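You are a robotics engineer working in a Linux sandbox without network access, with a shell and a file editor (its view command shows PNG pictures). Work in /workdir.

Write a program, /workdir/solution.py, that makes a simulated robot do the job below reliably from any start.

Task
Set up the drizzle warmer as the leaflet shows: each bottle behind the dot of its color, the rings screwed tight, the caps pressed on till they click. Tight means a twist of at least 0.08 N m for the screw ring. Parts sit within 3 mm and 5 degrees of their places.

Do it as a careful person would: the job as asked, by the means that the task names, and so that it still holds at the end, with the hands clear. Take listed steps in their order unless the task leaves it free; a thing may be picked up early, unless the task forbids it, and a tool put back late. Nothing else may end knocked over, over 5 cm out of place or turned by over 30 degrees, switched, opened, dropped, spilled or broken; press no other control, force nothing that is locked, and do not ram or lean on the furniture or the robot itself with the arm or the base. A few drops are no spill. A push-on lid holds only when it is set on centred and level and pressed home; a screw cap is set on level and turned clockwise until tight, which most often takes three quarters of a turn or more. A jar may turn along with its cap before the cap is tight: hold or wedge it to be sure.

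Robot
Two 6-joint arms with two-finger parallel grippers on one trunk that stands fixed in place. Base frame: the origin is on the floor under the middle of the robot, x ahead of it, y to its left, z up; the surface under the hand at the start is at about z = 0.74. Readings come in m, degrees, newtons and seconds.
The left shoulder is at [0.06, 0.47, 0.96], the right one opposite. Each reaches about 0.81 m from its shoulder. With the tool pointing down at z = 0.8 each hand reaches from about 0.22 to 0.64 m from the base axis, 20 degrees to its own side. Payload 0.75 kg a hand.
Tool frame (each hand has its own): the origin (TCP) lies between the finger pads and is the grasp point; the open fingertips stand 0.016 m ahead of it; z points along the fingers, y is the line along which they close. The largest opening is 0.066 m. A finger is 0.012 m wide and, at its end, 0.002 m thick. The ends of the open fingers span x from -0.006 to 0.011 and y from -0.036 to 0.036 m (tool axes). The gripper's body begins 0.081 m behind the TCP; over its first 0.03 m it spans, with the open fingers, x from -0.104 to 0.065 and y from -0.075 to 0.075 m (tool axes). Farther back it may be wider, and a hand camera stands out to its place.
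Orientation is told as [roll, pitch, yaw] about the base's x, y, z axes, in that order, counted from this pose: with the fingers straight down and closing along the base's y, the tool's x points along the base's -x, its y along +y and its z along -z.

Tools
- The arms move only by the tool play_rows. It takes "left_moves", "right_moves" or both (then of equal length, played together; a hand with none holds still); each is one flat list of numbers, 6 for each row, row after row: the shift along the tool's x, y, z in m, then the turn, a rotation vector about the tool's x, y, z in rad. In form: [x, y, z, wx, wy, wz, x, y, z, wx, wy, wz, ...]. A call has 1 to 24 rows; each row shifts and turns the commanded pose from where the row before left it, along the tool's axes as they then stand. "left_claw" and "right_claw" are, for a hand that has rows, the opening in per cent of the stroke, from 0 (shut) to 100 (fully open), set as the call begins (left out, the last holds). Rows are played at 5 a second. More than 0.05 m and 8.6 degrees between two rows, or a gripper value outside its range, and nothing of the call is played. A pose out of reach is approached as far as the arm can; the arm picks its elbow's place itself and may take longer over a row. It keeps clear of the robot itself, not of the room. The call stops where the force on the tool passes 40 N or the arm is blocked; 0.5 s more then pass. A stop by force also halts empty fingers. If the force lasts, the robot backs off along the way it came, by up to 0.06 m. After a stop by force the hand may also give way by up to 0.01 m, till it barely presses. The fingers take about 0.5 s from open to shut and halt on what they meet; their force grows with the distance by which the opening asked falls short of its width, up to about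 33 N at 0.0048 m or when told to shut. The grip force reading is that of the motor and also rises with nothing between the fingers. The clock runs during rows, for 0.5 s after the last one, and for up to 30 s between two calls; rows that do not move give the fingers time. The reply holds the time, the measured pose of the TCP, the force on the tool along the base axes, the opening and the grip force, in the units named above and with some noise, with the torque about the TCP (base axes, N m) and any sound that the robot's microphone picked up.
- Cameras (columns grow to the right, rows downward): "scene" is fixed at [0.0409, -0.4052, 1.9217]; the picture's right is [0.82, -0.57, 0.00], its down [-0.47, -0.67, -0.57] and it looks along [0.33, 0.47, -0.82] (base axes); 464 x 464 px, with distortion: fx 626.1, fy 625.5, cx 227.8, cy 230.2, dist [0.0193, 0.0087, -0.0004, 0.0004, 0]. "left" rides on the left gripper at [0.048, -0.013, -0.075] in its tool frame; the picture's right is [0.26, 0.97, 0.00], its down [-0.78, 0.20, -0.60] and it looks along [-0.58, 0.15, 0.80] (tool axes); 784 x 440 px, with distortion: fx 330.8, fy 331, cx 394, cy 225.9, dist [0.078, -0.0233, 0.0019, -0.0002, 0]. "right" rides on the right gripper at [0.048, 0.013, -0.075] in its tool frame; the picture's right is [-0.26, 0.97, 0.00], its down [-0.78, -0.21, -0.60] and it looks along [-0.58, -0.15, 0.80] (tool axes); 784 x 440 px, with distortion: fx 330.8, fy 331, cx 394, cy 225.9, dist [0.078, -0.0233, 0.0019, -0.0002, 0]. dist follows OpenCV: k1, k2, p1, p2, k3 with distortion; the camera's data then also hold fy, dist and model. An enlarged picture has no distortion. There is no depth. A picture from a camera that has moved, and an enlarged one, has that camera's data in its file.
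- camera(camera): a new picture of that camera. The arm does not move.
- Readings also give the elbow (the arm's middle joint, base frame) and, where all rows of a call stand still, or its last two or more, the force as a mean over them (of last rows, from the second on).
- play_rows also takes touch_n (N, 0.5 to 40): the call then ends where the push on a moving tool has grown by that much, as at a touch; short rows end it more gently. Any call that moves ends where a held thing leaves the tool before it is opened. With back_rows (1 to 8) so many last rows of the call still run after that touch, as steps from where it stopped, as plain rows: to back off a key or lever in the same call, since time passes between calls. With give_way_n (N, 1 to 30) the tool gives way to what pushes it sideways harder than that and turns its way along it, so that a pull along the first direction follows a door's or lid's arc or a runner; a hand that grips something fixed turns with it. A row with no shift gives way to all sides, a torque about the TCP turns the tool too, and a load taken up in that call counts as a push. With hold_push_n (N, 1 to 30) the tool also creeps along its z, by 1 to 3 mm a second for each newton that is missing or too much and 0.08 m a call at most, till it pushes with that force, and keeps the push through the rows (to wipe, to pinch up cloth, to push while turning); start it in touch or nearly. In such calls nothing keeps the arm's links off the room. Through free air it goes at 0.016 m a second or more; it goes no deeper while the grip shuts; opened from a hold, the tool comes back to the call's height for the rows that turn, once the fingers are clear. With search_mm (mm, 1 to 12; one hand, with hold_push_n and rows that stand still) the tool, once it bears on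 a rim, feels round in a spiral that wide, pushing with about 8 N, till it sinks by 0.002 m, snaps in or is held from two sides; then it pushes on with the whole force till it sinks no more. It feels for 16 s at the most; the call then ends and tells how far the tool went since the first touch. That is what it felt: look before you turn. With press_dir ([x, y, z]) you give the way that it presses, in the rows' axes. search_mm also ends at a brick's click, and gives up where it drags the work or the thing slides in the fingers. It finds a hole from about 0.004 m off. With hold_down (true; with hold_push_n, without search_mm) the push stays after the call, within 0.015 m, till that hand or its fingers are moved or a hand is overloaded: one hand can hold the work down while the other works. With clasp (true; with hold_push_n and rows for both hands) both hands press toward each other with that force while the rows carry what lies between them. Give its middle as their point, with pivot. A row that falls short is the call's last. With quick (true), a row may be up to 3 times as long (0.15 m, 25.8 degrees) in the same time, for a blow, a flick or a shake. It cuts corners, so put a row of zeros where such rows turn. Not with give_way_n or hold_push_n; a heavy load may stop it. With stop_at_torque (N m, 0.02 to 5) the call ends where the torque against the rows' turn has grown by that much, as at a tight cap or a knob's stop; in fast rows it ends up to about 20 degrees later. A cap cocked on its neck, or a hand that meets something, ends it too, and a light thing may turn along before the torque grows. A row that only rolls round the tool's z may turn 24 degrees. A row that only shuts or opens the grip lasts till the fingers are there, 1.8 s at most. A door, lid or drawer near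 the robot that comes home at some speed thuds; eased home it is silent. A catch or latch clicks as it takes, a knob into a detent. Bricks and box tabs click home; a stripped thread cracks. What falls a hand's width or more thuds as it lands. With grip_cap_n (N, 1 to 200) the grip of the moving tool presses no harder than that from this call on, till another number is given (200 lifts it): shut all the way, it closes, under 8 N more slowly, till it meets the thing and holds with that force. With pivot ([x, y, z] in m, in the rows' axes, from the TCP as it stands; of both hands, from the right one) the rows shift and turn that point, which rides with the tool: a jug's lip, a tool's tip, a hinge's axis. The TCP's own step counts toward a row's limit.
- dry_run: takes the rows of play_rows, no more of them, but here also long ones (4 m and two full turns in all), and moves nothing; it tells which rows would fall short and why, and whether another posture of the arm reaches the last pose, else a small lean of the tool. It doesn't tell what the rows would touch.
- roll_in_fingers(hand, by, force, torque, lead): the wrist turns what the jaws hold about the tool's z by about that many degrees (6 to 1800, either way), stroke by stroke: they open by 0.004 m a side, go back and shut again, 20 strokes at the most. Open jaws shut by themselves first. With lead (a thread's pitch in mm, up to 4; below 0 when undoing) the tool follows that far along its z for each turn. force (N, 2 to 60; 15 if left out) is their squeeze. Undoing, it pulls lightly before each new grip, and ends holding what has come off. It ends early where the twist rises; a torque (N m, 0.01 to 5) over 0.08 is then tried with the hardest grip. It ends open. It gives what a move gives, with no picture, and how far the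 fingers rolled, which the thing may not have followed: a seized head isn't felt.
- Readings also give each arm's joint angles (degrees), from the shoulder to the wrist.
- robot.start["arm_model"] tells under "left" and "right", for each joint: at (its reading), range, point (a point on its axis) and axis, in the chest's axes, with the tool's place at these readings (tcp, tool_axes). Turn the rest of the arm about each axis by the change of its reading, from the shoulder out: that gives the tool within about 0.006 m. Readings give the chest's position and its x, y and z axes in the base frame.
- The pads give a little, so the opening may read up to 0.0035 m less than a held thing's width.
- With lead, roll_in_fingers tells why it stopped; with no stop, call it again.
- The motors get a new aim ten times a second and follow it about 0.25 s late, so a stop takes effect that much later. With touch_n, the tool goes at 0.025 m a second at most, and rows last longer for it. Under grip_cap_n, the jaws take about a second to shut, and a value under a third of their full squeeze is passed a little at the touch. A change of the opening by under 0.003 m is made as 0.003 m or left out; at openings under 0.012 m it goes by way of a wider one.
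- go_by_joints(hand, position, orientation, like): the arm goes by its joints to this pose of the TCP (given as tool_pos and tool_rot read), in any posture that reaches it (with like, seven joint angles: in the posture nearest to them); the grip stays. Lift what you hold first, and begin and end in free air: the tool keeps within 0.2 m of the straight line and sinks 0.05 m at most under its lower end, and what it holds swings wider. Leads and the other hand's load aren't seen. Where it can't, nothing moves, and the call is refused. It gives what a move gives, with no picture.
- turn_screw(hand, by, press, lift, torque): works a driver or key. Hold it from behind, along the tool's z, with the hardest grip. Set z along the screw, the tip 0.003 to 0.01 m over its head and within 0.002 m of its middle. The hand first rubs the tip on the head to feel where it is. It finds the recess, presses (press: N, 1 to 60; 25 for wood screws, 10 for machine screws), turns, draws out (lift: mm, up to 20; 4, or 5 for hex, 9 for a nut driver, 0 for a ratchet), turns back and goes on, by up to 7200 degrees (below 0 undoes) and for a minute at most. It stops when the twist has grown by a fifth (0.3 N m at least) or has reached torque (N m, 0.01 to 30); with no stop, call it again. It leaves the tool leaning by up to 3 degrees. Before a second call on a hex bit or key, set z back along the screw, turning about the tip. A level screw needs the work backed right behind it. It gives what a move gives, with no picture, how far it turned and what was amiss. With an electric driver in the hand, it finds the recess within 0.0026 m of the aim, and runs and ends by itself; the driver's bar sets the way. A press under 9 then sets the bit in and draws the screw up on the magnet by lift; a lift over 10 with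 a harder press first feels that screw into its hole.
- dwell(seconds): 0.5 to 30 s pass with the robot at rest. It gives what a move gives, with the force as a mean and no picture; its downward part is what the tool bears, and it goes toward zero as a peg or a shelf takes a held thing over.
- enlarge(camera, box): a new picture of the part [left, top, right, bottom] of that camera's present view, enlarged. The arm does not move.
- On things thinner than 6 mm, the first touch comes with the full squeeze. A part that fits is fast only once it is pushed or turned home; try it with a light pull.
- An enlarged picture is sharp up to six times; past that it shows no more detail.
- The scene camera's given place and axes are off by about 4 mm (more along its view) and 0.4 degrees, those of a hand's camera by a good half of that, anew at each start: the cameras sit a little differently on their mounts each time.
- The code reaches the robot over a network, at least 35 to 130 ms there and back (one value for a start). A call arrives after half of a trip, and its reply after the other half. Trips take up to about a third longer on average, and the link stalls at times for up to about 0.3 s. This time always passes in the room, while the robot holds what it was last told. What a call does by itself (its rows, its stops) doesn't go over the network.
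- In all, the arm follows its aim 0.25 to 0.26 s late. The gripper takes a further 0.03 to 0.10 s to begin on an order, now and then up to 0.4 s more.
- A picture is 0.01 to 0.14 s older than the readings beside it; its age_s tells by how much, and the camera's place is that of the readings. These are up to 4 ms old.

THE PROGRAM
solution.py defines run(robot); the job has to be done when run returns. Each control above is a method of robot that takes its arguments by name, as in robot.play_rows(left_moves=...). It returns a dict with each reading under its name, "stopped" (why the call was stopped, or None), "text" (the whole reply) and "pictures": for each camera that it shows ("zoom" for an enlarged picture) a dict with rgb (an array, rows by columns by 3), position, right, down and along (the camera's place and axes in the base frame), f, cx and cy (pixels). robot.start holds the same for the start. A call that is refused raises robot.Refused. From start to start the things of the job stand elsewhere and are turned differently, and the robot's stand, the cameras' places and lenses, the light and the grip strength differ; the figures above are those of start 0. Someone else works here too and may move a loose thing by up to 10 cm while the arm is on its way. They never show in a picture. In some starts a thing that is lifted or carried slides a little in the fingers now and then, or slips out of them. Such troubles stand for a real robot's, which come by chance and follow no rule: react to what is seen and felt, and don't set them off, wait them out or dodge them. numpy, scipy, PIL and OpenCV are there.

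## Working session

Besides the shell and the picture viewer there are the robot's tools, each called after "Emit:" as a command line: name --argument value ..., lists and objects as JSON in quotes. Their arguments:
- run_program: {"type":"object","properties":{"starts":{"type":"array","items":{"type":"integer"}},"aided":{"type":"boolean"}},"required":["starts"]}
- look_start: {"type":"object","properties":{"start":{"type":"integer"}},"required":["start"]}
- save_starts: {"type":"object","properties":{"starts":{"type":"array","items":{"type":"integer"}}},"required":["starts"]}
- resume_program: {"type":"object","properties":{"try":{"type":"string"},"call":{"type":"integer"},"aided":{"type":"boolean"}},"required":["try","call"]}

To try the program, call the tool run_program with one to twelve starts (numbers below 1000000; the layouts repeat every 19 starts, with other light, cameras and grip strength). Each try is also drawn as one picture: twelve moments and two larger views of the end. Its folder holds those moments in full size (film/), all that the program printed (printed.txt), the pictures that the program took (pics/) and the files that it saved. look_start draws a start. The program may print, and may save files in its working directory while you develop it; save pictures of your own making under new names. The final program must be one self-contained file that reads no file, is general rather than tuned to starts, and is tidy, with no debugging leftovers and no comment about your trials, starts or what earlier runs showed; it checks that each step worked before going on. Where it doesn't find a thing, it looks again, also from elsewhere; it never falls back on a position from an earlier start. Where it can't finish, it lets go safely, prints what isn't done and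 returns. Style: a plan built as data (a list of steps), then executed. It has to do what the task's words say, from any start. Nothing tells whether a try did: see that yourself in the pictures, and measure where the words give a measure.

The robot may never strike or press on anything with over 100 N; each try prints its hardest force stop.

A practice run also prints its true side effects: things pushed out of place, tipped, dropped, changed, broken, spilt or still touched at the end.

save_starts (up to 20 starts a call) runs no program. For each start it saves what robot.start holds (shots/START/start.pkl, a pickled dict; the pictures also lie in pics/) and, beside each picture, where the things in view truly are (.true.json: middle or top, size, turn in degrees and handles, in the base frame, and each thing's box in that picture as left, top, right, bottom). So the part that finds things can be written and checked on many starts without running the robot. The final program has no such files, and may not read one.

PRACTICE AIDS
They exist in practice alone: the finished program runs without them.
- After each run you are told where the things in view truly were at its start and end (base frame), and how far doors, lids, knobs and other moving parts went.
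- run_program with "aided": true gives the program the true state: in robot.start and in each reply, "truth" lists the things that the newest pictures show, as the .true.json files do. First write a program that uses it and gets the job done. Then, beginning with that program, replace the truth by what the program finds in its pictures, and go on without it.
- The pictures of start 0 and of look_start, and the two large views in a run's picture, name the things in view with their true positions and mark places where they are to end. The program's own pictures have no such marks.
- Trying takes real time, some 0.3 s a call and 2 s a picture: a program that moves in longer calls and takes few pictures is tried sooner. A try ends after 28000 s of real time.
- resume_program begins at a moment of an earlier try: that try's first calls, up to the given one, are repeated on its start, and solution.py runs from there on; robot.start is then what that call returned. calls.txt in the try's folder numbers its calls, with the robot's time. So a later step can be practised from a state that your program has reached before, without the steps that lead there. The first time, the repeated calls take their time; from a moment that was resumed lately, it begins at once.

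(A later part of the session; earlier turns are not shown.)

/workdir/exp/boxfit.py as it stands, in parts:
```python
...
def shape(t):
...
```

```bash
cd /workdir; ls -la --time-style=full-iso runs/040_start7/printed.txt runs/040_start12/printed.txt runs/040_start7/state_0.pkl runs/040_start12/state_0.pkl; cut -c1-200 runs/040_start7/printed.txt | grep -v "^ *f[0-9]* \(take\|check_hold\|sight_top\|look_over bottle\|<listcomp>\)" | grep -v TRUE | head -230
```

```text
-rw-r--r-- 1 agent agent    2552 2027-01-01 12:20:17.215822809 +0000 runs/040_start12/printed.txt
-rw-r--r-- 1 agent agent 1443010 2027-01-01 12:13:07.219804672 +0000 runs/040_start12/state_0.pkl
-rw-r--r-- 1 agent agent   30450 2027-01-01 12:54:53.015910362 +0000 runs/040_start7/printed.txt
-rw-r--r-- 1 agent agent 1443010 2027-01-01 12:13:07.156453198 +0000 runs/040_start7/state_0.pkl
== 0 look over the table call 0 t 0
  stock war92 cov80 lin59 sta95 bot83 bot77 bot75 bot62 rin77 rin76 rin71 rin70 cap78 cap72 cap51 cap48 the82 noz77 noz76 noz75 noz72 wall 0.653
    find cap [(0.69, 90)]
  inspect cap [ 495.1 -167.5  747.0] True [ 500.0 -166.6  746.7] lean 90
    find cap [(0.67, 90)]
  inspect cap [ 348.7 -182.8  749.5] True [ 349.8 -184.6  746.6] lean 90
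== 1 liner into the well call 73 t 110
  take liner left [ 417.7  243.2  762.7] lean 0 pitch 0  cost 0.3 -> seat call 73
    took 49.3 off [ 0.1  0.0 -0.9]
    f3 sight_warmer warmer sup 0.34 sh 0.57 d [ 0.1 -0.1 -0.0] [ 0.0  0.0  0.0]
    tip_in [ 1.8 -0.7  1.6] [-0.4 -0.9 -0.4] F [-12.4   6.6  18.3]
    lower miss [ -6.2   1.8 -33.3] F [-5.2  2.1 29.1]
    f5 sight_warmer warmer sup 0.32 sh 0.57 d [-0.4  0.7 -0.1] [ 0.0  0.0 -0.0]
    tip_in [ -0.4   1.2 -11.9] [ 0.2  0.5 -0.1] F [-4.9  2.6  5.1]
    lower miss [-1.7 -0.6 -1.9] F [ 6.0 -1.6 13.7]
== 2 cover onto the liner call 129 t 173
  take cover left [ 342.8  199.8  746.4] lean 0 pitch 0  cost 0.9 -> seat call 129
    took 57.4 off [ 0.2  0.0 -0.2]
    f10 sight_warmer warmer sup 0.97 sh 0.08 d [ 1.0  1.1  0.1] [ 0.0  0.0 -0.0]
    tip_in [-0.5  0.1 -7.0] [ 0.0 -0.2  0.1] F [ 19.9 -11.5  -5.0]
    lower miss [-1.6  1.1 -4.9] F [ 8.7 -5.8  1.6]
== 3 hemmed-in parts to the front call 164 t 209
== 4 bottle behind dot 1 call 164 t 209
  take bottle left [ 427.6  395.3  795.0] lean 0 pitch 0  cost 0.0 -> seat call 164
    took 22.0 off [-1.0  0.0 -2.1]
    f14 sight_cover cover sup 0.89 sh 0.54 d [ 0.2 -1.3  0.0] [ 0.0  0.0  0.1]
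    tip_in [  1.0   0.6 -13.9] [ 0.1 -0.1  0.0] F [ 0.6  1.0  2.5]
    lower miss [-1.1  0.3 -1.3] F [ 4.1 -1.2 13.0]
== 5 bottle behind dot 2 call 200 t 249
  take bottle left [ 333.1  378.4  795.0] lean 0 pitch 0  cost 0.0 -> seat call 200
    took 22.0 off [-0.8  0.0 -1.4]
    f17 sight_cover cover sup 0.92 sh 0.44 d [-0.2 -0.0 -0.0] [ 0.0  0.0 -0.2]
    drop miss [ 3.1 -0.2  5.2]
    tip_in [  2.6  -0.2 -13.0] [ 0.0 -0.2 -0.1] F [-4.2  2.4  3.6]
    lower miss [-1.7  0.2 -1.5] F [ 3.7 -0.6 10.0]
== 6 bottle behind dot 3 call 239 t 290
  take bottle left [ 411.0  487.8  795.0] lean 0 pitch 7  cost 0.2 -> seat call 239
    took 22.0 off [-1.1  0.0 -1.0]
    f20 sight_cover cover sup 0.85 sh 0.26 d [ 0.3  0.2  0.0] [ 0.0  0.0  0.4]
    drop miss [ 3.2 -1.0  6.5]
    tip_in [  0.2   0.2 -14.6] [-0.0  0.3  0.1] F [-15.4  10.0  -0.9]
    lower miss [-3.3  2.2 -1.8] F [ 3.4 -2.2 11.7]
== 7 bottle behind dot 4 call 283 t 337
  take bottle left [ 324.2  442.3  795.0] lean 0 pitch 7  cost 0.8 -> seat call 283
    took 22.6 off [ 0.3  0.0 -0.4]
    f23 sight_cover cover sup 0.89 sh 0.13 d [ 0.6 -0.6 -0.2] [ 0.0  0.0 -0.3]
    drop miss [ 3.1 -2.3  8.1]
    tip_in [ -1.2   2.0 -17.4] [ 0.4  0.5 -0.0] F [-17.4  11.9  -1.5]
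    lower miss [-2.5  1.4 -2.9] F [-3.7  2.4  9.1]
== 8 nozzle onto bottle 1 call 320 t 378
  take nozzle left [ 368.5   43.1  756.4] lean 0 pitch 0  cost 0.1 -> seat call 320
    drop miss [ 2.8 -2.8  5.1]
    took 18.3 off [-0.1  0.0 -1.0]
    drop miss [ 3.3  0.3  5.6]
    set_on [-0.0  0.2 -7.0] F [ 2.3 -1.1  4.5]
    f32 look_over nozzle sup 0.59 sh 1.00 d [ 0.4 -1.0 -0.2] [ 0.2  0.1  0.0]
    yaw -0.3 of -92.5
== 9 nozzle onto bottle 2 call 362 t 422
  take nozzle left [374.9  -7.4 756.5] lean 0 pitch 7  cost 0.5 -> seat call 362
    drop miss [ 1.4 -1.8  3.3]
    took 18.3 off [-0.3  0.0 -1.3]
    drop miss [ 1.8  0.7  3.6]
    settle left [ 0.3 -0.8  1.1]
    drop miss [-2.6  0.3 -7.4]
    set_on [ 2.6 -0.3  0.4] F [ 6.0 -2.4 12.2]
    drop miss [ 1.1 -1.9  3.4]
    set_on [-0.1 -0.4 -6.3] F [ 2.3  0.3  4.7]
    f43 look_over nozzle sup 0.62 sh 1.00 d [ 0.8 -0.7 -0.4] [-0.5  0.5  0.0]
    yaw -1.0 of -92.5
== 10 nozzle onto bottle 3 call 431 t 493
  take nozzle left [521.7 -30.2 756.5] lean 0 pitch 30  cost 4.9 -> seat call 431
    drop miss [ 1.3 -0.8  4.3]
    settle left [-0.3  0.7 -1.4]
    took 18.6 off [-1.7  0.0 -1.2]
    settle left [-0.4 -0.4 -0.0]
    set_on [-0.0  1.3 -7.1] F [ 0.9 -0.7  3.6]
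    f52 look_over nozzle sup 0.56 sh 1.00 d [ 0.3 -0.1 -0.5] [ 0.4  0.1  0.0]
    yaw -0.3 of -92.5
== 11 nozzle onto bottle 4 call 484 t 552
  take nozzle right [ 631.7 -168.0  756.6] lean 0 pitch 22  cost 6.7 -> [ 340.0   55.0  740.0] call 484
    drop miss [ 3.6  3.0  5.1]
    took 18.3 off [ 1.0  0.0 -0.2]
    drop miss [ 1.3  2.9  3.3]
  take nozzle left [ 340.0   55.0  756.5] lean 0 pitch 15  cost 0.9 -> seat call 519
    took 18.3 off [ 0.1  0.0 -0.0]
    set_on [ 0.4 -0.1 -5.7] F [ 1.1 -0.5  4.4]
    f63 look_over nozzle sup 0.62 sh 1.00 d [ 0.9 -0.3  0.0] [ 0.4  0.3 -0.0]
    yaw -0.4 of -92.5
== 12 ring screwed tight on bottle 1 call 567 t 642
  take ring left [ 460.5   16.9  747.0] lean 0 pitch 15  cost 1.2 -> seat call 567
    took 31.9 off [ 0.0  0.0 -0.6]
    settle left [ 0.5  1.0  0.3]
    set_on [ -0.8  -1.0 -28.6] F [-1.7  1.1  3.1]
    lower miss [-2.3  0.7 -0.9] F [ 5.2 -2.2  9.8]
 2:0.02  14s:0.06  14s:0.04  14s:0.03  14s:0.03  3s:0.03  60:0.01  14s:0.02  14s:0.10  14s:0.07  14s:0.01  3s:0.02  60:0.01  14s:0.02  14s:0.02  14s:0.02  14s:0.04  3s:0.01  60:0.03 [-0.8 -0.4 -2.8] 1
    f72 look_over nozzle sup 0.67 sh 0.55 d [-1.3  0.4 -0.1] [ 0.7 -0.6 -0.0]
    f73 look_over ring sup 0.68 sh 0.79 d [-0.8 -0.6 -0.0] [-1.3 -0.8 -0.0]
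    yaw 1.1 of -92.5
== 13 ring screwed tight on bottle 2 call 683 t 808
  take ring left [330.0 -93.6 747.0] lean 0 pitch 15  cost 1.8 -> seat call 683
    drop miss [ 0.8 -2.9  4.8]
    took 31.6 off [ 0.6  0.0 -0.1]
    settle left [-0.3  0.4 -1.1]
    set_on [  0.3   0.0 -27.1] F [ 2.0 -0.3  4.2]
    lower miss [-1.2  0.3 -1.4] F [ 0.7  0.1  8.7]
 2:0.02  14s:0.00  14s:0.07  14s:0.01  14s:0.01  3s:0.04  60:0.04  14s:0.01  14s:0.07  14s:0.06  14s:0.03  3s:0.05  60:0.01  14s:0.00  14s:0.06  14s:0.03 [-1.1 -1.3 -1.1] 14s:0.03 [-0.7 -1.5 -1.2] 3s:
    f82 look_over nozzle sup 0.69 sh 0.54 d [ 2.6  1.6 -0.2] [-0.7 -0.2  0.0]
    f83 look_over ring sup 0.65 sh 0.78 d [ 2.3  1.7 -0.2] [-0.1  0.0 -0.0]
    yaw -0.6 of -92.5
== 14 ring screwed tight on bottle 3 call 802 t 981
  take ring right [ 440.6 -100.8  747.0] lean 0 pitch 7  cost 4.5 -> [ 340.0    3.8  740.0] call 802
    took 31.6 off [ 0.4  0.0  0.3]
  take ring left [ 340.0    3.8  747.0] lean 0 pitch 7  cost 0.3 -> seat call 835
    took 31.6 off [-0.2  0.0 -0.2]
    set_on [ -0.4  -0.4 -28.0] F [ 0.5 -1.3  4.4]
    lower miss [-1.4  1.0 -2.5] F [ 8.4 -6.6 11.4]
    settle left [-0.9  1.0 -2.5]
 2:0.03  14s:0.04 [ 1.6  0.5  3.0] 14s:0.03 [ 1.4  0.0  2.5] 14s:0.02 [ 1.0 -0.7  2.0] 14s:0.01  3s:0.02  60:0.00  14s:0.08  14s:0.07  14s:0.05  14s:0.03  3s:0.02  60:0.02 [ 0.6 -0.2 -2.5] 14s:0.04 [ 
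 14s:0.00 [-7.1 -6.3 -3.5]STOP 57:0.00 [-7.1 -5.3 -3.5] 14s:0.06 [-0.4 -2.4  4.2]STOP 3:0.06  turned 1165
    f94 look_over nozzle sup 0.62 sh 0.55 d [-2.6 -0.0  0.0] [-0.7 -0.7  0.0]
    f95 look_over ring sup 0.56 sh 0.81 d [-2.3 -0.6  0.2] [-0.5  0.1  0.0]
    yaw -0.3 of -92.5
== 15 ring screwed tight on bottle 4 call 945 t 1184
  take ring right [664.5 -99.8 747.1] lean 0 pitch 38  cost 9.7 -> [ 340.0   47.5  740.0] call 945
    took 31.6 off [-0.2  0.0 -0.4]
  take ring left [ 340.0   47.5  747.0] lean 0 pitch 7  cost 0.7 -> seat call 977
    took 31.9 off [-0.0  0.0 -0.8]
    settle left [-0.0  0.3 -1.7]
    set_on [  0.2  -0.5 -26.4] F [ 2.5 -1.6  3.5]
    lower miss [-1.1  1.2 -1.7] F [ 5.6 -4.1 10.2]
    drop miss [ 0.5 -2.1  5.3]
 2:0.03  14s:0.02  14s:0.05  5s:0.05  34:0.02 [ 0.5 -0.8  2.9] 14s:0.01  14s:0.02  5s:0.06  34:0.00 [-0.7 -0.6  3.9] 14s:0.00  14s:0.02  5s:0.08  34:0.01 [-0.5 -1.5  4.7] 14s:0.03 [-0.3 -0.0  2.5] 14s
    f106 look_over nozzle sup 0.68 sh 0.55 d [ 1.3  0.2  0.2] [-0.2 -0.7 -0.0]
    f107 look_over ring sup 0.64 sh 0.77 d [ 1.3  0.3  0.4] [ 0.3 -0.6 -0.0]
    yaw 1.5 of -92.5
== 16 cap pressed onto bottle 1 call 1117 t 1470
  take cap right [584.8 -96.4 749.5] lean 0 pitch 22  cost 5.8 -> [ 340.0   21.3  740.0] call 1117
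    took 12.8 off [-1.1  0.0 -0.7]
  take cap left [ 340.0   21.3  749.5] lean 0 pitch 0  cost 0.1 -> seat call 1150
    took 12.8 off [ 0.6  0.0 -0.4]
    settle left [-0.7 -0.2 -1.2]
    set_on [ 0.6  0.4 -3.0] F [ 1.0 -0.3  3.8]
    ! 1198 left  heard: snap
    pressed True [-0.6  0.7  0.4] over [  0.0   0.6  15.2] [-12.1   3.7  16.9]
    f117 look_over nozzle sup 0.61 sh 0.15 d [ 0.3 -1.0 -0.2] [ 0.1  0.2 -0.0]
    f118 look_over ring sup 0.65 sh 0.79 d [-0.1 -1.7 -0.2] [-0.1  0.6  0.0]
    f119 look_over cap sup 0.60 sh 1.00 d [ 0.4 -0.6 -0.4] [ 0.5 -0.6 -0.0]
    yaw -0.3 of -92.5
== 17 cap pressed onto bottle 2 call 1208 t 1568
  take cap right [ 349.8 -184.6  746.6] lean 90 pitch 90  cost 13.9 -> [282.8 -22.0 747.0] call 1208
    took 12.8 off [-0.5  0.0 -0.3]
  take cap left [287.5 -13.7 747.0] lean 90 pitch -45  cost 9.3 -> [ 292.5  172.5  740.0] call 1238
    took 12.5 off [-0.0  0.0 -0.5]
  take cap left [ 292.5  172.5  749.5] lean 0 pitch 0  cost 0.1 -> seat call 1270
    took 12.8 off [-0.3  0.0 -0.8]
    settle left [-0.1 -0.2 -0.6]
    set_on [ 0.3  0.3 -4.2] F [ 1.0  0.0  3.3]
    ! 1306 left  heard: snap
    pressed True [-0.8  0.3  0.4] over [  0.3   2.5  12.5] [-0.1  0.5 19.1]
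    f131 look_over nozzle sup 0.81 sh 0.15 d [-0.0 -0.1  0.1] [ 0.2  0.6  0.0]
    f132 look_over ring sup 0.68 sh 0.80 d [-0.1  0.2  0.2] [-0.5 -0.4  0.0]
    f133 look_over cap sup 0.64 sh 1.00 d [ 0.2  0.1 -0.4] [-0.2 -0.7 -0.0]
    yaw -0.8 of -92.5
== 18 cap pressed onto bottle 3 call 1321 t 1695
  take cap right [ 500.0 -166.6  746.7] lean 90 pitch 98  cost 14.0 -> [335.2 -30.7 747.0] call 1321
    took 13.0 off [ 0.1  0.0 -0.6]
  take cap left [340.0 -22.5 747.0] lean 90 pitch -45  cost 9.6 -> [ 350.0  157.5  740.0] call 1351
    took 12.5 off [-0.4  0.0 -1.0]
  take cap left [ 350.0  157.5  749.5] lean 0 pitch 7  cost 0.2 -> seat call 1383
    took 12.8 off [-0.4  0.0 -0.2]
    set_on [ 0.2 -0.4 -5.0] F [ 1.7 -1.2  4.6]
    ! 1421 left  heard: snap
    pressed True [-1.0  0.6  1.2] over [  2.9   0.1  20.3] [10.9 -6.5 24.8]
    f145 look_over nozzle sup 0.70 sh 0.17 d [ 0.2 -0.8  0.8] [-0.4  1.0 -0.0]
    f146 look_over ring sup 0.55 sh 0.83 d [ 0.8 -0.7  0.3] [ 0.6  0.1 -0.0]
    f147 look_over cap sup 0.62 sh 1.00 d [ 0.7 -0.4 -0.2] [-0.2 -0.3  0.0]
    yaw -0.2 of -92.5
== 19 cap pressed onto bottle 4 call 1433 t 1819
  take cap right [512.6 -89.0 747.0] lean 90 pitch 105  cost 15.4 -> [335.2 -13.2 747.0] call 1433
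    took 13.0 off [-0.5  0.0 -2.5]
  take cap left [340.0  -5.0 747.0] lean 90 pitch -45  cost 10.3 -> [ 405.0  150.0  740.0] call 1466
    took 12.5 off [-0.7  0.0 -0.2]
  take cap left [ 405.0  150.0  749.5] lean 0 pitch 15  cost 0.9 -> seat call 1498
    took 12.8 off [-0.4  0.0 -0.2]
    drop miss [-2.0  0.9 -4.7]
    set_on [ 2.1 -0.9 -0.2] F [10.3 -7.4 11.5]
    drop miss [-1.0  0.6 -5.0]
    set_on [ 1.0 -0.7  0.0] F [ 0.2  0.9  8.2]
    settle left [-0.4 -0.2 -0.6]
    drop miss [-1.3  0.1 -5.4]
    set_on [ 2.3 -0.9  0.4] F [ 1.7  0.3  7.0]
    drop miss [-0.5 -0.3 -4.7]
    set_on [-0.4  1.0 -0.3] F [-3.8  2.7  6.8]
    drop miss [-1.1  0.3 -4.9]
    set_on [ 1.9  0.6 -0.1] F [ 0.9 -0.5  7.6]
cap pressed onto bottle 4: no cap goes onto bottle 4
    drop miss [ 2.5 -1.3  3.2]
== 19 cap pressed onto bottle 4 call 1608 t 1999
  take cap left [ 393.8   26.2  749.5] lean 0 pitch 15  cost 0.8 -> seat call 1608
    took 12.8 off [-0.1  0.0 -0.1]
    drop miss [-0.9  0.9 -4.7]
    set_on [ 0.9 -0.9 -0.3] F [ 0.0  0.5  7.2]
    settle left [-0.6 -0.1 -0.2]
    drop miss [-0.7  0.8 -4.8]
    set_on [ 0.7 -0.8 -0.2] F [-3.5  2.2  7.6]
    settle left [-0.0  0.7 -0.5]
    drop miss [-0.6  1.3 -4.8]
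    set_on [ 1.5 -2.1 -0.3] F [-1.4  1.5  6.7]
    drop miss [-0.6  0.4 -4.8]
    set_on [-0.2  0.3 -0.2] F [-0.5  0.7  7.4]
    settle left [-0.9  0.2 -1.3]
    drop miss [-0.9 -0.0 -5.4]
    set_on [ 1.7  0.9  0.4] F [-9.3  4.7  5.6]
cap pressed onto bottle 4: no cap goes onto bottle 4
== 19 cap pressed onto bottle 4 call 1721 t 2103
  take cap left [340.0  -5.0 749.5] lean 0 pitch 15  cost 0.8 -> seat call 1721
    took 12.5 off [ 0.7  0.0  0.0]
    settle left [-0.7 -0.3 -0.6]
    drop miss [-2.1  0.6 -6.0]
    set_on [ 2.2 -0.6  0.9] F [ 8.0 -4.9 10.1]
    drop miss [-2.1  1.5 -6.4]
    set_on [ 2.2 -1.5  1.4] F [ 6.1 -3.9 11.1]
    settle left [-0.1  0.3 -0.8]
    drop miss [-0.4  0.8 -6.2]
    set_on [ 1.4 -1.6  1.2] F [-9.7  5.2  6.2]
    settle left [-0.1 -0.7  1.2]
    drop miss [-2.1  1.3 -6.3]
    set_on [ 1.2 -0.5  1.3] F [ 7.8 -5.2 12.0]
    drop miss [-2.5  1.7 -6.4]
    set_on [ 3.3 -0.9  1.4] F [12.2 -8.7 12.8]
```

View /workdir/runs/040_start12/film.png

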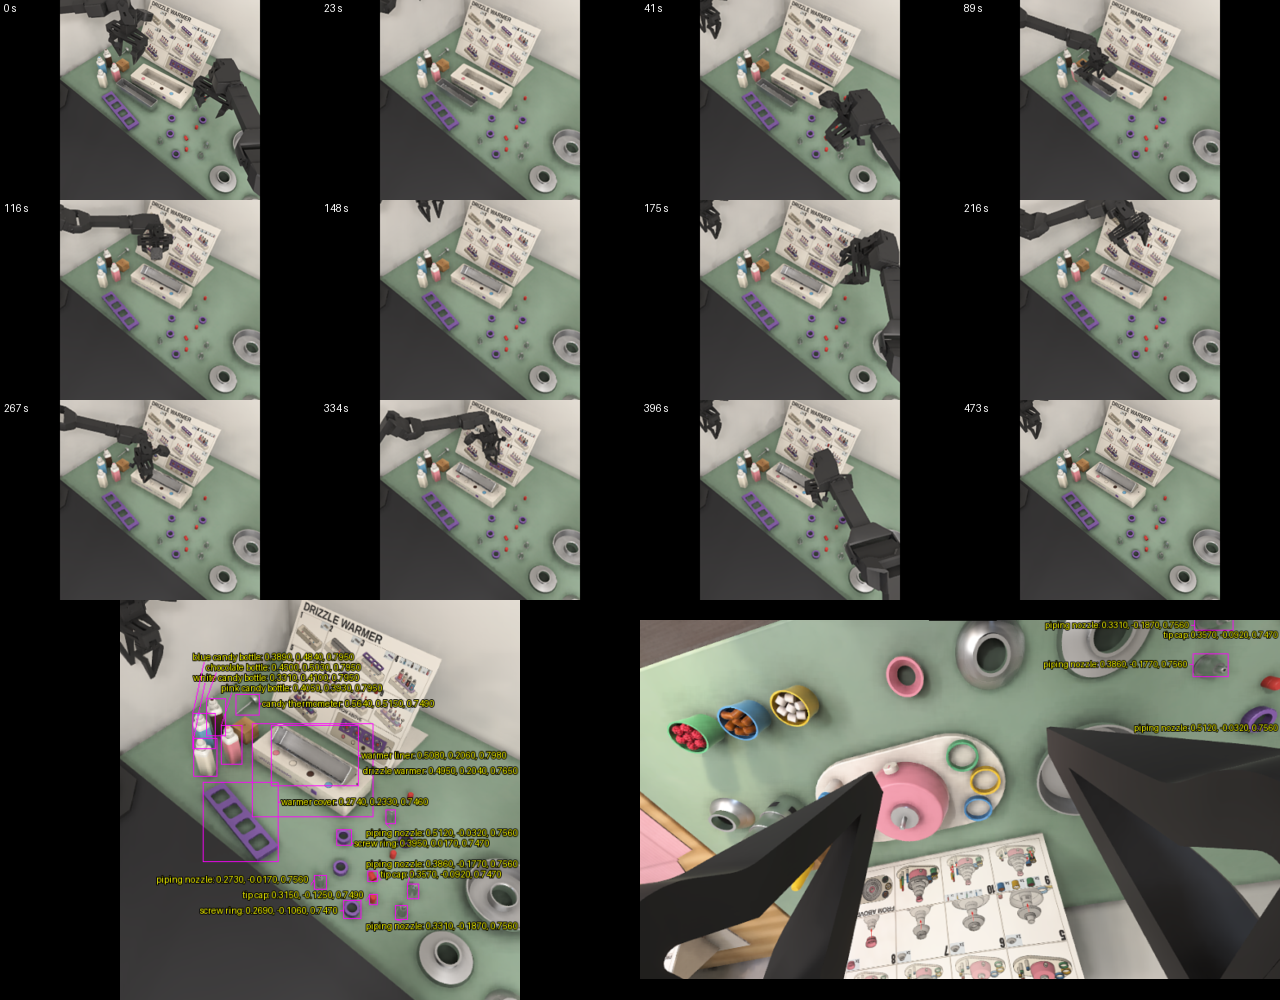

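```bash
cd /workdir && ls runs/040_start12 runs/040_start12/film | head -70; sed -n 62,84p runs/040_start12/calls.txt | cut -c1-260
```

```text
runs/040_start12:
calls.txt
f001_take_liner.jpg
f002.pkl
f002_check_hold_liner.jpg
f003.pkl
f003_sight_warmer_warmer.jpg
film
film.png
pics
printed.txt
solution.py
state_0.pkl
state_153.pkl
state_223.pkl
state_302.pkl
state_372.pkl
state_52.pkl
state_82.pkl

runs/040_start12/film:
00_0s.png
01_23s.png
02_41s.png
03_89s.png
04_116s.png
05_148s.png
06_175s.png
07_216s.png
08_267s.png
09_334s.png
10_396s.png
11_473s.png
62 86.7 s play_rows
63 87.9 s play_rows
64 89.5 s play_rows
65 90.8 s go_by_joints
66 90.8 s camera
67 92.0 s go_by_joints
68 92.8 s go_by_joints
69 93.5 s go_by_joints
70 94.4 s go_by_joints
71 95.2 s go_by_joints
72 96.0 s go_by_joints
73 96.8 s go_by_joints
74 97.6 s go_by_joints
75 98.3 s go_by_joints
76 99.2 s go_by_joints
77 100.0 s go_by_joints
78 100.8 s go_by_joints
79 102.9 s play_rows
80 103.7 s go_by_joints
81 104.6 s play_rows
82 106.0 s play_rows
83 109.3 s go_by_joints
84 110.8 s play_rows
```

```bash
cd /workdir && python - <<'E'
import cv2,numpy as np,glob
fs=sorted(glob.glob('runs/040_start12/f00[1-3]*.jpg'))+sorted(glob.glob('runs/040_start12/pics/*'))[52:56:2][:1]
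print(fs)
ims=[cv2.imread(f) for f in fs if f.endswith(('jpg','png'))]
while len(ims)<4: ims.append(ims[0]*0)
cv2.imwrite('tmp/m1.png',np.vstack([np.hstack(ims[:2]),np.hstack(ims[2:4])]))
E
grep -n "turned\|STOP" runs/040_start7/printed.txt | cut -c1-1500
```

```text
['runs/040_start12/f001_take_liner.jpg', 'runs/040_start12/f002_check_hold_liner.jpg', 'runs/040_start12/f003_sight_warmer_warmer.jpg', 'runs/040_start12/pics/077_left.json']
159: 2:0.02  14s:0.06  14s:0.04  14s:0.03  14s:0.03  3s:0.03  60:0.01  14s:0.02  14s:0.10  14s:0.07  14s:0.01  3s:0.02  60:0.01  14s:0.02  14s:0.02  14s:0.02  14s:0.04  3s:0.01  60:0.03 [-0.8 -0.4 -2.8] 14s:0.01 [-0.1  1.5 -2.1] 14s:0.03 [ 0.4  1.5 -2.3] 14s:0.03 [ 0.7  1.4 -2.1] 14s:0.03 [ 0.7  0.9 -2.2]STOP 48:0.01 [-0.0  0.7 -2.0] 14s:0.05 [-0.9  1.9 -1.6]STOP 3:0.01  turned 1120
181: 2:0.02  14s:0.00  14s:0.07  14s:0.01  14s:0.01  3s:0.04  60:0.04  14s:0.01  14s:0.07  14s:0.06  14s:0.03  3s:0.05  60:0.01  14s:0.00  14s:0.06  14s:0.03 [-1.1 -1.3 -1.1] 14s:0.03 [-0.7 -1.5 -1.2] 3s:0.06 [-0.2 -1.5 -1.8] 60:0.03 [-1.1 -0.8 -3.0] 14s:0.09  14s:0.05  14s:0.08  14s:0.09 [-1.1 -1.1 -2.4]STOP 51:0.03 [-1.9 -1.1 -3.5] 14s:0.01 STOP 3:0.01  turned 1135
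207: 14s:0.00 [-7.1 -6.3 -3.5]STOP 57:0.00 [-7.1 -5.3 -3.5] 14s:0.06 [-0.4 -2.4  4.2]STOP 3:0.06  turned 1165
233: 2:0.03  14s:0.02  14s:0.05  5s:0.05  34:0.02 [ 0.5 -0.8  2.9] 14s:0.01  14s:0.02  5s:0.06  34:0.00 [-0.7 -0.6  3.9] 14s:0.00  14s:0.02  5s:0.08  34:0.01 [-0.5 -1.5  4.7] 14s:0.03 [-0.3 -0.0  2.5] 14s:0.01 [-0.5  0.5  2.7] 5s:0.03 [-0.6  0.5  2.9] 34:0.00 [ 0.1 -1.5  4.6] 14s:0.04 [-0.5 -0.1  3.9] 14s:0.01 [ 0.0 -0.1  3.9] 5s:0.02 [-1.0  0.1  3.9] 34:0.01 [-0.8 -1.3  5.4] 14s:0.03 [-1.1 -0.3  3.0] 14s:0.01 [-1.7 -0.5  3.1] 5s:0.01 [-1.9 -0.6  3.1] 34:0.00 [-0.3 -1.3  7.2] 14s:0.02 [-0.3 -0.1  2.1] 14s:0.05 [-3.1  0.7  2.3]STOP 25:0.02 [ 1.3 -0.2  2.8] 14s:0.03 [ 1.8 -4.4 -0.4]STOP 3:0.06  turned 1110
```

View /workdir/tmp/m1.png

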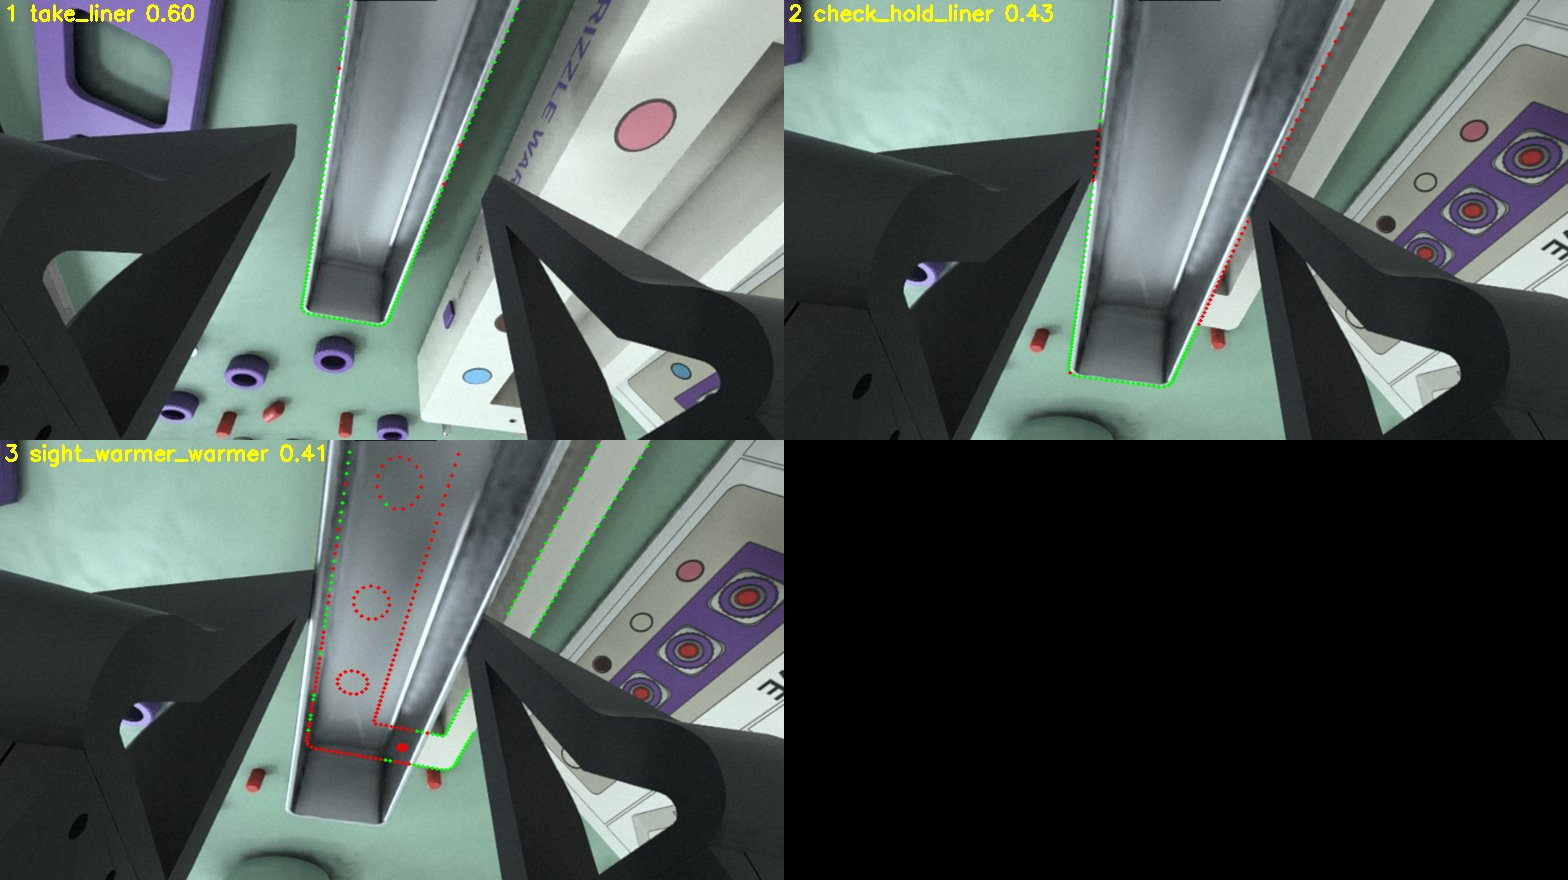

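```bash
cd /workdir && cat > solution.py <<'E'
def run(robot):
    def show(tag):
        r=robot.camera(camera='scene')
        print(tag,r['left_width'],r['left_grasp_force'],r['left_tool_pos'],r['left_tool_rot'],r['left_wrist_force'],[(t['name'],t['centre'],t['yaw'],t['tilt']) for t in r['truth'] if 'warmer' in t['name']])
    print(robot.start['text'])
    show('now');robot.camera(camera='left')
    robot.dwell(seconds=2);show('later')
E
```

```text
(no output)
```

Emit:
resume_program --try "040_start12" --call 78 --aided true

```text
start 12: the program crashed; ended at 101 s after 1 calls; force stops 0; side effects: ww liner is still touched; ww liner does not stay where it was left; picture: runs/041_start12/film.png
truly, at the start (base frame, m): drizzle warmer middle [0.506, 0.176, 0.765], turned -85.0 degrees; warmer liner middle [0.384, 0.228, 0.763], turned -88.0 degrees; warmer cover middle [0.274, 0.233, 0.746], turned -101.0 degrees; pink candy bottle middle [0.405, 0.393, 0.795], turned -97.0 degrees; piping nozzle middle [0.273, -0.017, 0.756], turned 143.0 degrees; white candy bottle middle [0.331, 0.41, 0.795], turned -64.0 degrees; piping nozzle middle [0.331, -0.187, 0.756], turned 177.0 degrees; chocolate bottle middle [0.45, 0.503, 0.795], turned -112.0 degrees; piping nozzle middle [0.386, -0.177, 0.756], turned -88.0 degrees; blue candy bottle middle [0.389, 0.484, 0.795], turned 82.0 degrees; piping nozzle middle [0.512, -0.032, 0.756], turned 88.0 degrees; candy thermometer middle [0.564, 0.515, 0.749], turned 83.0 degrees; screw ring middle [0.269, -0.106, 0.747], turned -97.0 degrees; tip cap middle [0.315, -0.125, 0.749], turned -59.0 degrees; screw ring middle [0.395, 0.017, 0.747], turned -61.0 degrees; tip cap middle [0.357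, -0.092, 0.747], turned 63.0 degrees
truly, at the end (base frame, m): drizzle warmer middle [0.506, 0.176, 0.765], turned -85.0 degrees; warmer liner middle [0.517, 0.176, 0.817], turned -85.0 degrees; warmer cover middle [0.274, 0.233, 0.746], turned -101.0 degrees; pink candy bottle middle [0.405, 0.393, 0.795], turned -97.0 degrees; piping nozzle middle [0.273, -0.017, 0.756], turned 143.0 degrees; white candy bottle middle [0.331, 0.41, 0.795], turned -64.0 degrees; piping nozzle middle [0.331, -0.187, 0.756], turned 177.0 degrees; chocolate bottle middle [0.45, 0.503, 0.795], turned -112.0 degrees; piping nozzle middle [0.386, -0.177, 0.756], turned -88.0 degrees; blue candy bottle middle [0.389, 0.484, 0.795], turned 82.0 degrees; piping nozzle middle [0.512, -0.032, 0.756], turned 88.0 degrees; candy thermometer middle [0.564, 0.515, 0.749], turned 83.0 degrees; screw ring middle [0.269, -0.106, 0.747], turned -97.0 degrees; tip cap middle [0.315, -0.125, 0.749], turned -59.0 degrees; screw ring middle [0.395, 0.017, 0.747], turned -61.0 degrees; tip cap middle [0.357, -0.092, 0.747], turned 63.0 degrees
clock: 100.8
left_tool_pos: [0.5113, 0.1694, 0.8484]
left_tool_rot: [11.6, -2.7, -88.1]
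left_wrist_force: [1.5, -2.2, 2.6]
left_wrist_torque: [0.1, 0.27, 0.05]
left_width: 0.0496
left_grasp_force: 32.5
left_joint angles: [35.5, 37.3, 0.0, 76.1, -6.0, 56.0, -49.5]
left_elbow: [0.2458, 0.337, 1.163]
right_tool_pos: [0.2779, -0.4697, 1.0588]
right_tool_rot: [0.0, 0.3, -0.1]
right_wrist_force: [0.9, -0.4, 0.2]
right_wrist_torque: [0.01, 0.02, -0.04]
right_width: 0.0659
right_grasp_force: 0.1
right_joint angles: [0.1, -26.6, 0.0, 115.9, 0.0, 91.0, 0.1]
right_elbow: [-0.0211, -0.4701, 1.2551]
chest position: [-0.0001, -0.0001, 0.96]
chest axes: [[1.0, 0.0, 0.0], [0.0, 1.0, 0.0], [0.0, 0.0, 1.0]]
Traceback (most recent call last):
  File "solution.py", line 6, in run
    show('now');robot.camera(camera='left')
    ~~~~^^^^^^^
  File "solution.py", line 4, in show
    print(tag,r['left_width'],r['left_grasp_force'],r['left_tool_pos'],r['left_tool_rot'],r['left_wrist_force'],[(t['name'],t['centre'],t['yaw'],t['tilt']) for t in r['truth'] if 'warmer' in t['name']])
              ~^^^^^^^^^^^^^^
KeyError: 'left_width'
```

```bash
cd /workdir && cat > solution.py <<'E'
def run(robot):
    print('\n'.join(l for l in robot.start['text'].split('\n') if not l.startswith(('right','chest'))))
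    r=robot.camera(camera='left')
    print([(t['name'],t['centre'],t['yaw'],t['tilt']) for t in r['truth'] if 'warmer' in t['name']])
    r=robot.enlarge(camera='scene',box=[90,110,290,310])
E
```

```text
(no output)
```

Emit:
resume_program --try "040_start12" --call 79 --aided true

```text
start 12: the program ran to its end; ended at 103 s after 2 calls; force stops 0; side effects: none; picture: runs/042_start12/film.png
truly, at the start (base frame, m): drizzle warmer middle [0.506, 0.176, 0.765], turned -85.0 degrees; warmer liner middle [0.384, 0.228, 0.763], turned -88.0 degrees; warmer cover middle [0.274, 0.233, 0.746], turned -101.0 degrees; pink candy bottle middle [0.405, 0.393, 0.795], turned -97.0 degrees; piping nozzle middle [0.273, -0.017, 0.756], turned 143.0 degrees; white candy bottle middle [0.331, 0.41, 0.795], turned -64.0 degrees; piping nozzle middle [0.331, -0.187, 0.756], turned 177.0 degrees; chocolate bottle middle [0.45, 0.503, 0.795], turned -112.0 degrees; piping nozzle middle [0.386, -0.177, 0.756], turned -88.0 degrees; blue candy bottle middle [0.389, 0.484, 0.795], turned 82.0 degrees; piping nozzle middle [0.512, -0.032, 0.756], turned 88.0 degrees; candy thermometer middle [0.564, 0.515, 0.749], turned 83.0 degrees; screw ring middle [0.269, -0.106, 0.747], turned -97.0 degrees; tip cap middle [0.315, -0.125, 0.749], turned -59.0 degrees; screw ring middle [0.395, 0.017, 0.747], turned -61.0 degrees; tip cap middle [0.357, -0.092, 0.747], turned 63.0 degrees
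truly, at the end (base frame, m): drizzle warmer middle [0.506, 0.177, 0.765], turned -85.0 degrees; warmer liner middle [0.52, 0.179, 0.798], turned -85.0 degrees; warmer cover middle [0.274, 0.233, 0.746], turned -101.0 degrees; pink candy bottle middle [0.405, 0.393, 0.795], turned -97.0 degrees; piping nozzle middle [0.273, -0.017, 0.756], turned 143.0 degrees; white candy bottle middle [0.331, 0.41, 0.795], turned -64.0 degrees; piping nozzle middle [0.331, -0.187, 0.756], turned 177.0 degrees; chocolate bottle middle [0.45, 0.503, 0.795], turned -112.0 degrees; piping nozzle middle [0.386, -0.177, 0.756], turned -88.0 degrees; blue candy bottle middle [0.389, 0.484, 0.795], turned 82.0 degrees; piping nozzle middle [0.512, -0.032, 0.756], turned 88.0 degrees; candy thermometer middle [0.564, 0.515, 0.749], turned 83.0 degrees; screw ring middle [0.269, -0.106, 0.747], turned -97.0 degrees; tip cap middle [0.315, -0.125, 0.749], turned -59.0 degrees; screw ring middle [0.395, 0.017, 0.747], turned -61.0 degrees; tip cap middle [0.357, -0.092, 0.747], turned 63.0 degrees
clock: 102.9
left_tool_pos: [0.5112, 0.1717, 0.841]
left_tool_rot: [8.8, -0.3, -87.9]
left_wrist_force: [8.3, -6.6, 0.0]
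left_wrist_torque: [0.08, 0.3, 0.07]
left_width: 0.0
left_grasp_force: 22.9
left_joint angles: [35.3, 39.9, 0.0, 72.4, -5.9, 60.7, -50.0]
left_elbow: [0.2538, 0.332, 1.152]
left joints allow a turn about the tool's z of: [120.0, -220.0]
stopped in row 5 (left hand): the held thing left the tool; the commanded pose is now the measured one
[('drizzle warmer', [0.506, 0.177, 0.765], -85.0, 0), ('warmer liner', [0.52, 0.179, 0.798], -85.0, 42), ('warmer cover', [0.274, 0.233, 0.746], -101.0, 0)]
```

```bash
cd /workdir && ls runs/042_start12/pics runs/041_start12/pics; python - <<'E'
import cv2,numpy as np,glob
fs=[f for f in sorted(glob.glob('runs/042_start12/pics/*')) if not f.endswith('json')][-2:]
print(fs)
ims=[cv2.imread(f) for f in fs]
ims=[cv2.resize(i,None,fx=600/i.shape[0],fy=600/i.shape[0]) for i in ims]
cv2.imwrite('tmp/m1.png',np.hstack(ims))
E
```

```text
runs/041_start12/pics:
093_scene.json
093_scene.png

runs/042_start12/pics:
094_left.json
094_left.png
095_zoom.json
095_zoom.png
['runs/042_start12/pics/094_left.png', 'runs/042_start12/pics/095_zoom.png']
```

View /workdir/tmp/m1.png

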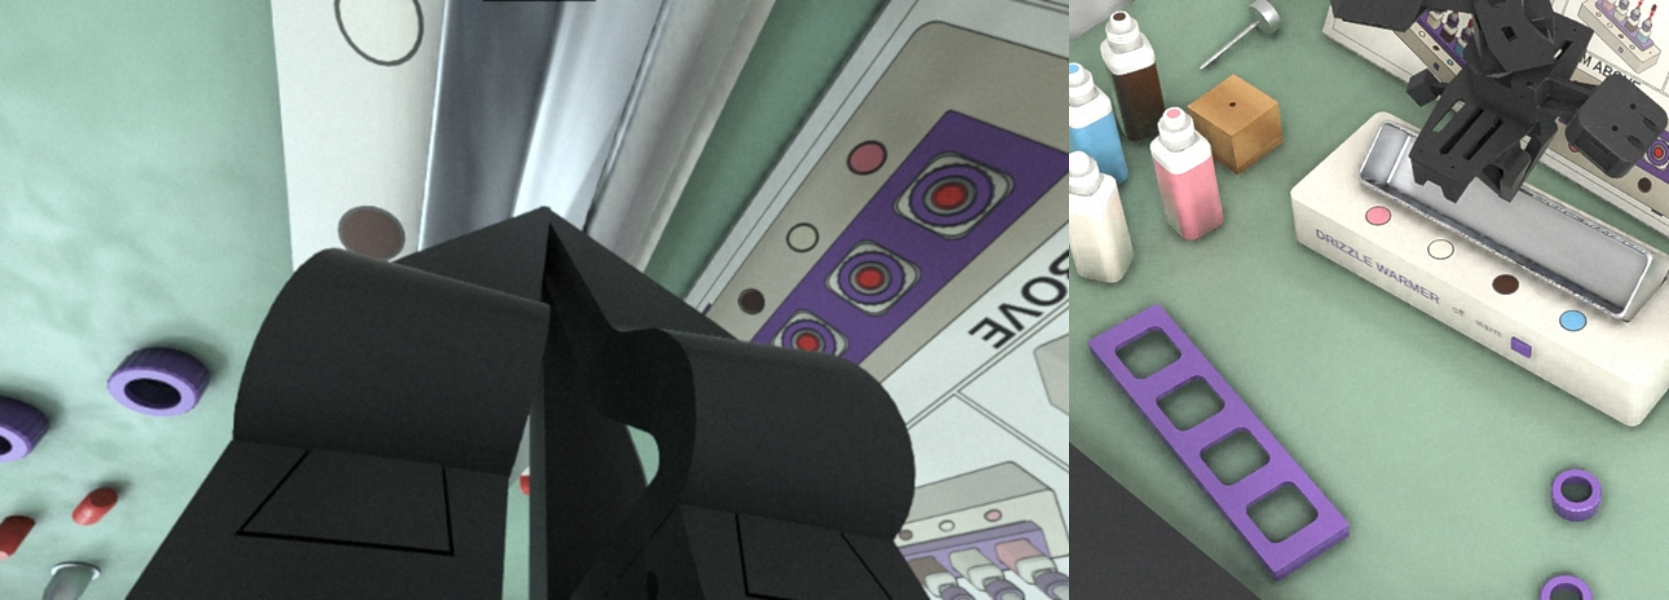

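```bash
cd /workdir && grep -n "== 19" -A22 runs/040_start7/printed.txt | head -34 | cut -c1-150; python - <<'E'
import cv2,numpy as np,glob
fs=[glob.glob('runs/040_start7/f%03d_*.jpg'%n)[0] for n in (149,150,151,152,153,154)]
print(fs)
ims=[cv2.resize(cv2.imread(f),None,fx=.75,fy=.75) for f in fs]
cv2.imwrite('tmp/m1.png',np.vstack([np.hstack(ims[:2]),np.hstack(ims[2:4]),np.hstack(ims[4:6])]))
E
```

```text
327:== 19 cap pressed onto bottle 4 call 1433 t 1819
328-  take cap right [512.6 -89.0 747.0] lean 90 pitch 105  cost 15.4 -> [335.2 -13.2 747.0] call 1433
329-    f148 take cap sup 0.55 sh 1.00 d [ 1.0  1.7  0.0] [-0.0 -0.0  0.1]
330-    took 13.0 off [-0.5  0.0 -2.5]
331-    f149 check_hold cap sup 0.58 sh 0.77 d [ 0.1  0.1  0.4] [ 1.1 -0.6 -0.1]
332-    f150 check_hold cap sup 0.55 sh 0.76 d [ 0.3  0.3 -1.0] [ 5.7 -3.3  0.3]
333-  take cap left [340.0  -5.0 747.0] lean 90 pitch -45  cost 10.3 -> [ 405.0  150.0  740.0] call 1466
334-    f151 take cap sup 0.63 sh 1.00 d [ 0.9 -1.5 -0.3] [-0.0 -0.0  0.1]
335-    took 12.5 off [-0.7  0.0 -0.2]
336-    f152 check_hold cap sup 0.74 sh 0.78 d [ 0.2  0.0  0.7] [ 0.9 -1.7  0.1]
337-  take cap left [ 405.0  150.0  749.5] lean 0 pitch 15  cost 0.9 -> seat call 1498
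338-    f153 take cap sup 0.79 sh 1.00 d [-1.4 -1.4 -0.0] [ 0.0  0.0  0.0]
339-    took 12.8 off [-0.4  0.0 -0.2]
340-    f154 check_hold cap sup 0.73 sh 0.69 d [ 0.2  0.1 -0.3] [ 0.4  0.6  0.0]
341-    f155 sight_top spout sup 0.77 sh 0.76 d [ 0.9  0.1  0.1] [ 0.0  0.0  0.0]
342-    drop miss [-2.0  0.9 -4.7]
343-    set_on [ 2.1 -0.9 -0.2] F [10.3 -7.4 11.5]
344-    f156 check_hold cap sup 0.78 sh 0.70 d [-0.6  0.5  0.1] [ 1.8  2.7  0.0]
345-    f157 sight_top spout sup 0.78 sh 0.76 d [-0.5  0.3  0.1] [ 0.0  0.0  0.0]
346-    drop miss [-1.0  0.6 -5.0]
347-    set_on [ 1.0 -0.7  0.0] F [ 0.2  0.9  8.2]
348-    f158 check_hold cap sup 0.70 sh 0.69 d [-0.3  0.2  0.2] [ 0.4  0.6 -0.0]
349-    f159 check_hold cap sup 0.71 sh 0.69 d [ 1.5 -1.2 -0.1] [-3.9 -4.7 -0.0]
--
366:== 19 cap pressed onto bottle 4 call 1608 t 1999
367-  take cap left [ 393.8   26.2  749.5] lean 0 pitch 15  cost 0.8 -> seat call 1608
368-    f167 take cap sup 0.80 sh 1.00 d [ 0.3 -2.9 -0.0] [ 0.0  0.0  0.0]
369-    took 12.8 off [-0.1  0.0 -0.1]
370-    f168 check_hold cap sup 0.77 sh 0.69 d [-0.0  0.1 -0.3] [ 0.4  1.0  0.0]
371-    f169 sight_top spout sup 0.76 sh 0.76 d [ 0.4  0.5  0.1] [ 0.0  0.0  0.0]
372-    drop miss [-0.9  0.9 -4.7]
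373-    set_on [ 0.9 -0.9 -0.3] F [ 0.0  0.5  7.2]
374-    f170 check_hold cap sup 0.72 sh 0.71 d [-0.5  0.4  0.1] [ 1.6  2.4  0.0]
375-    f171 sight_top spout sup 0.76 sh 0.76 d [-0.3 -0.1  0.1] [ 0.0  0.0  0.0]
['runs/040_start7/f149_check_hold_cap.jpg', 'runs/040_start7/f150_check_hold_cap.jpg', 'runs/040_start7/f151_take_cap.jpg', 'runs/040_start7/f152_check_hold_cap.jpg', 'runs/040_start7/f153_take_cap.jpg', 'runs/040_start7/f154_check_hold_cap.jpg']
```

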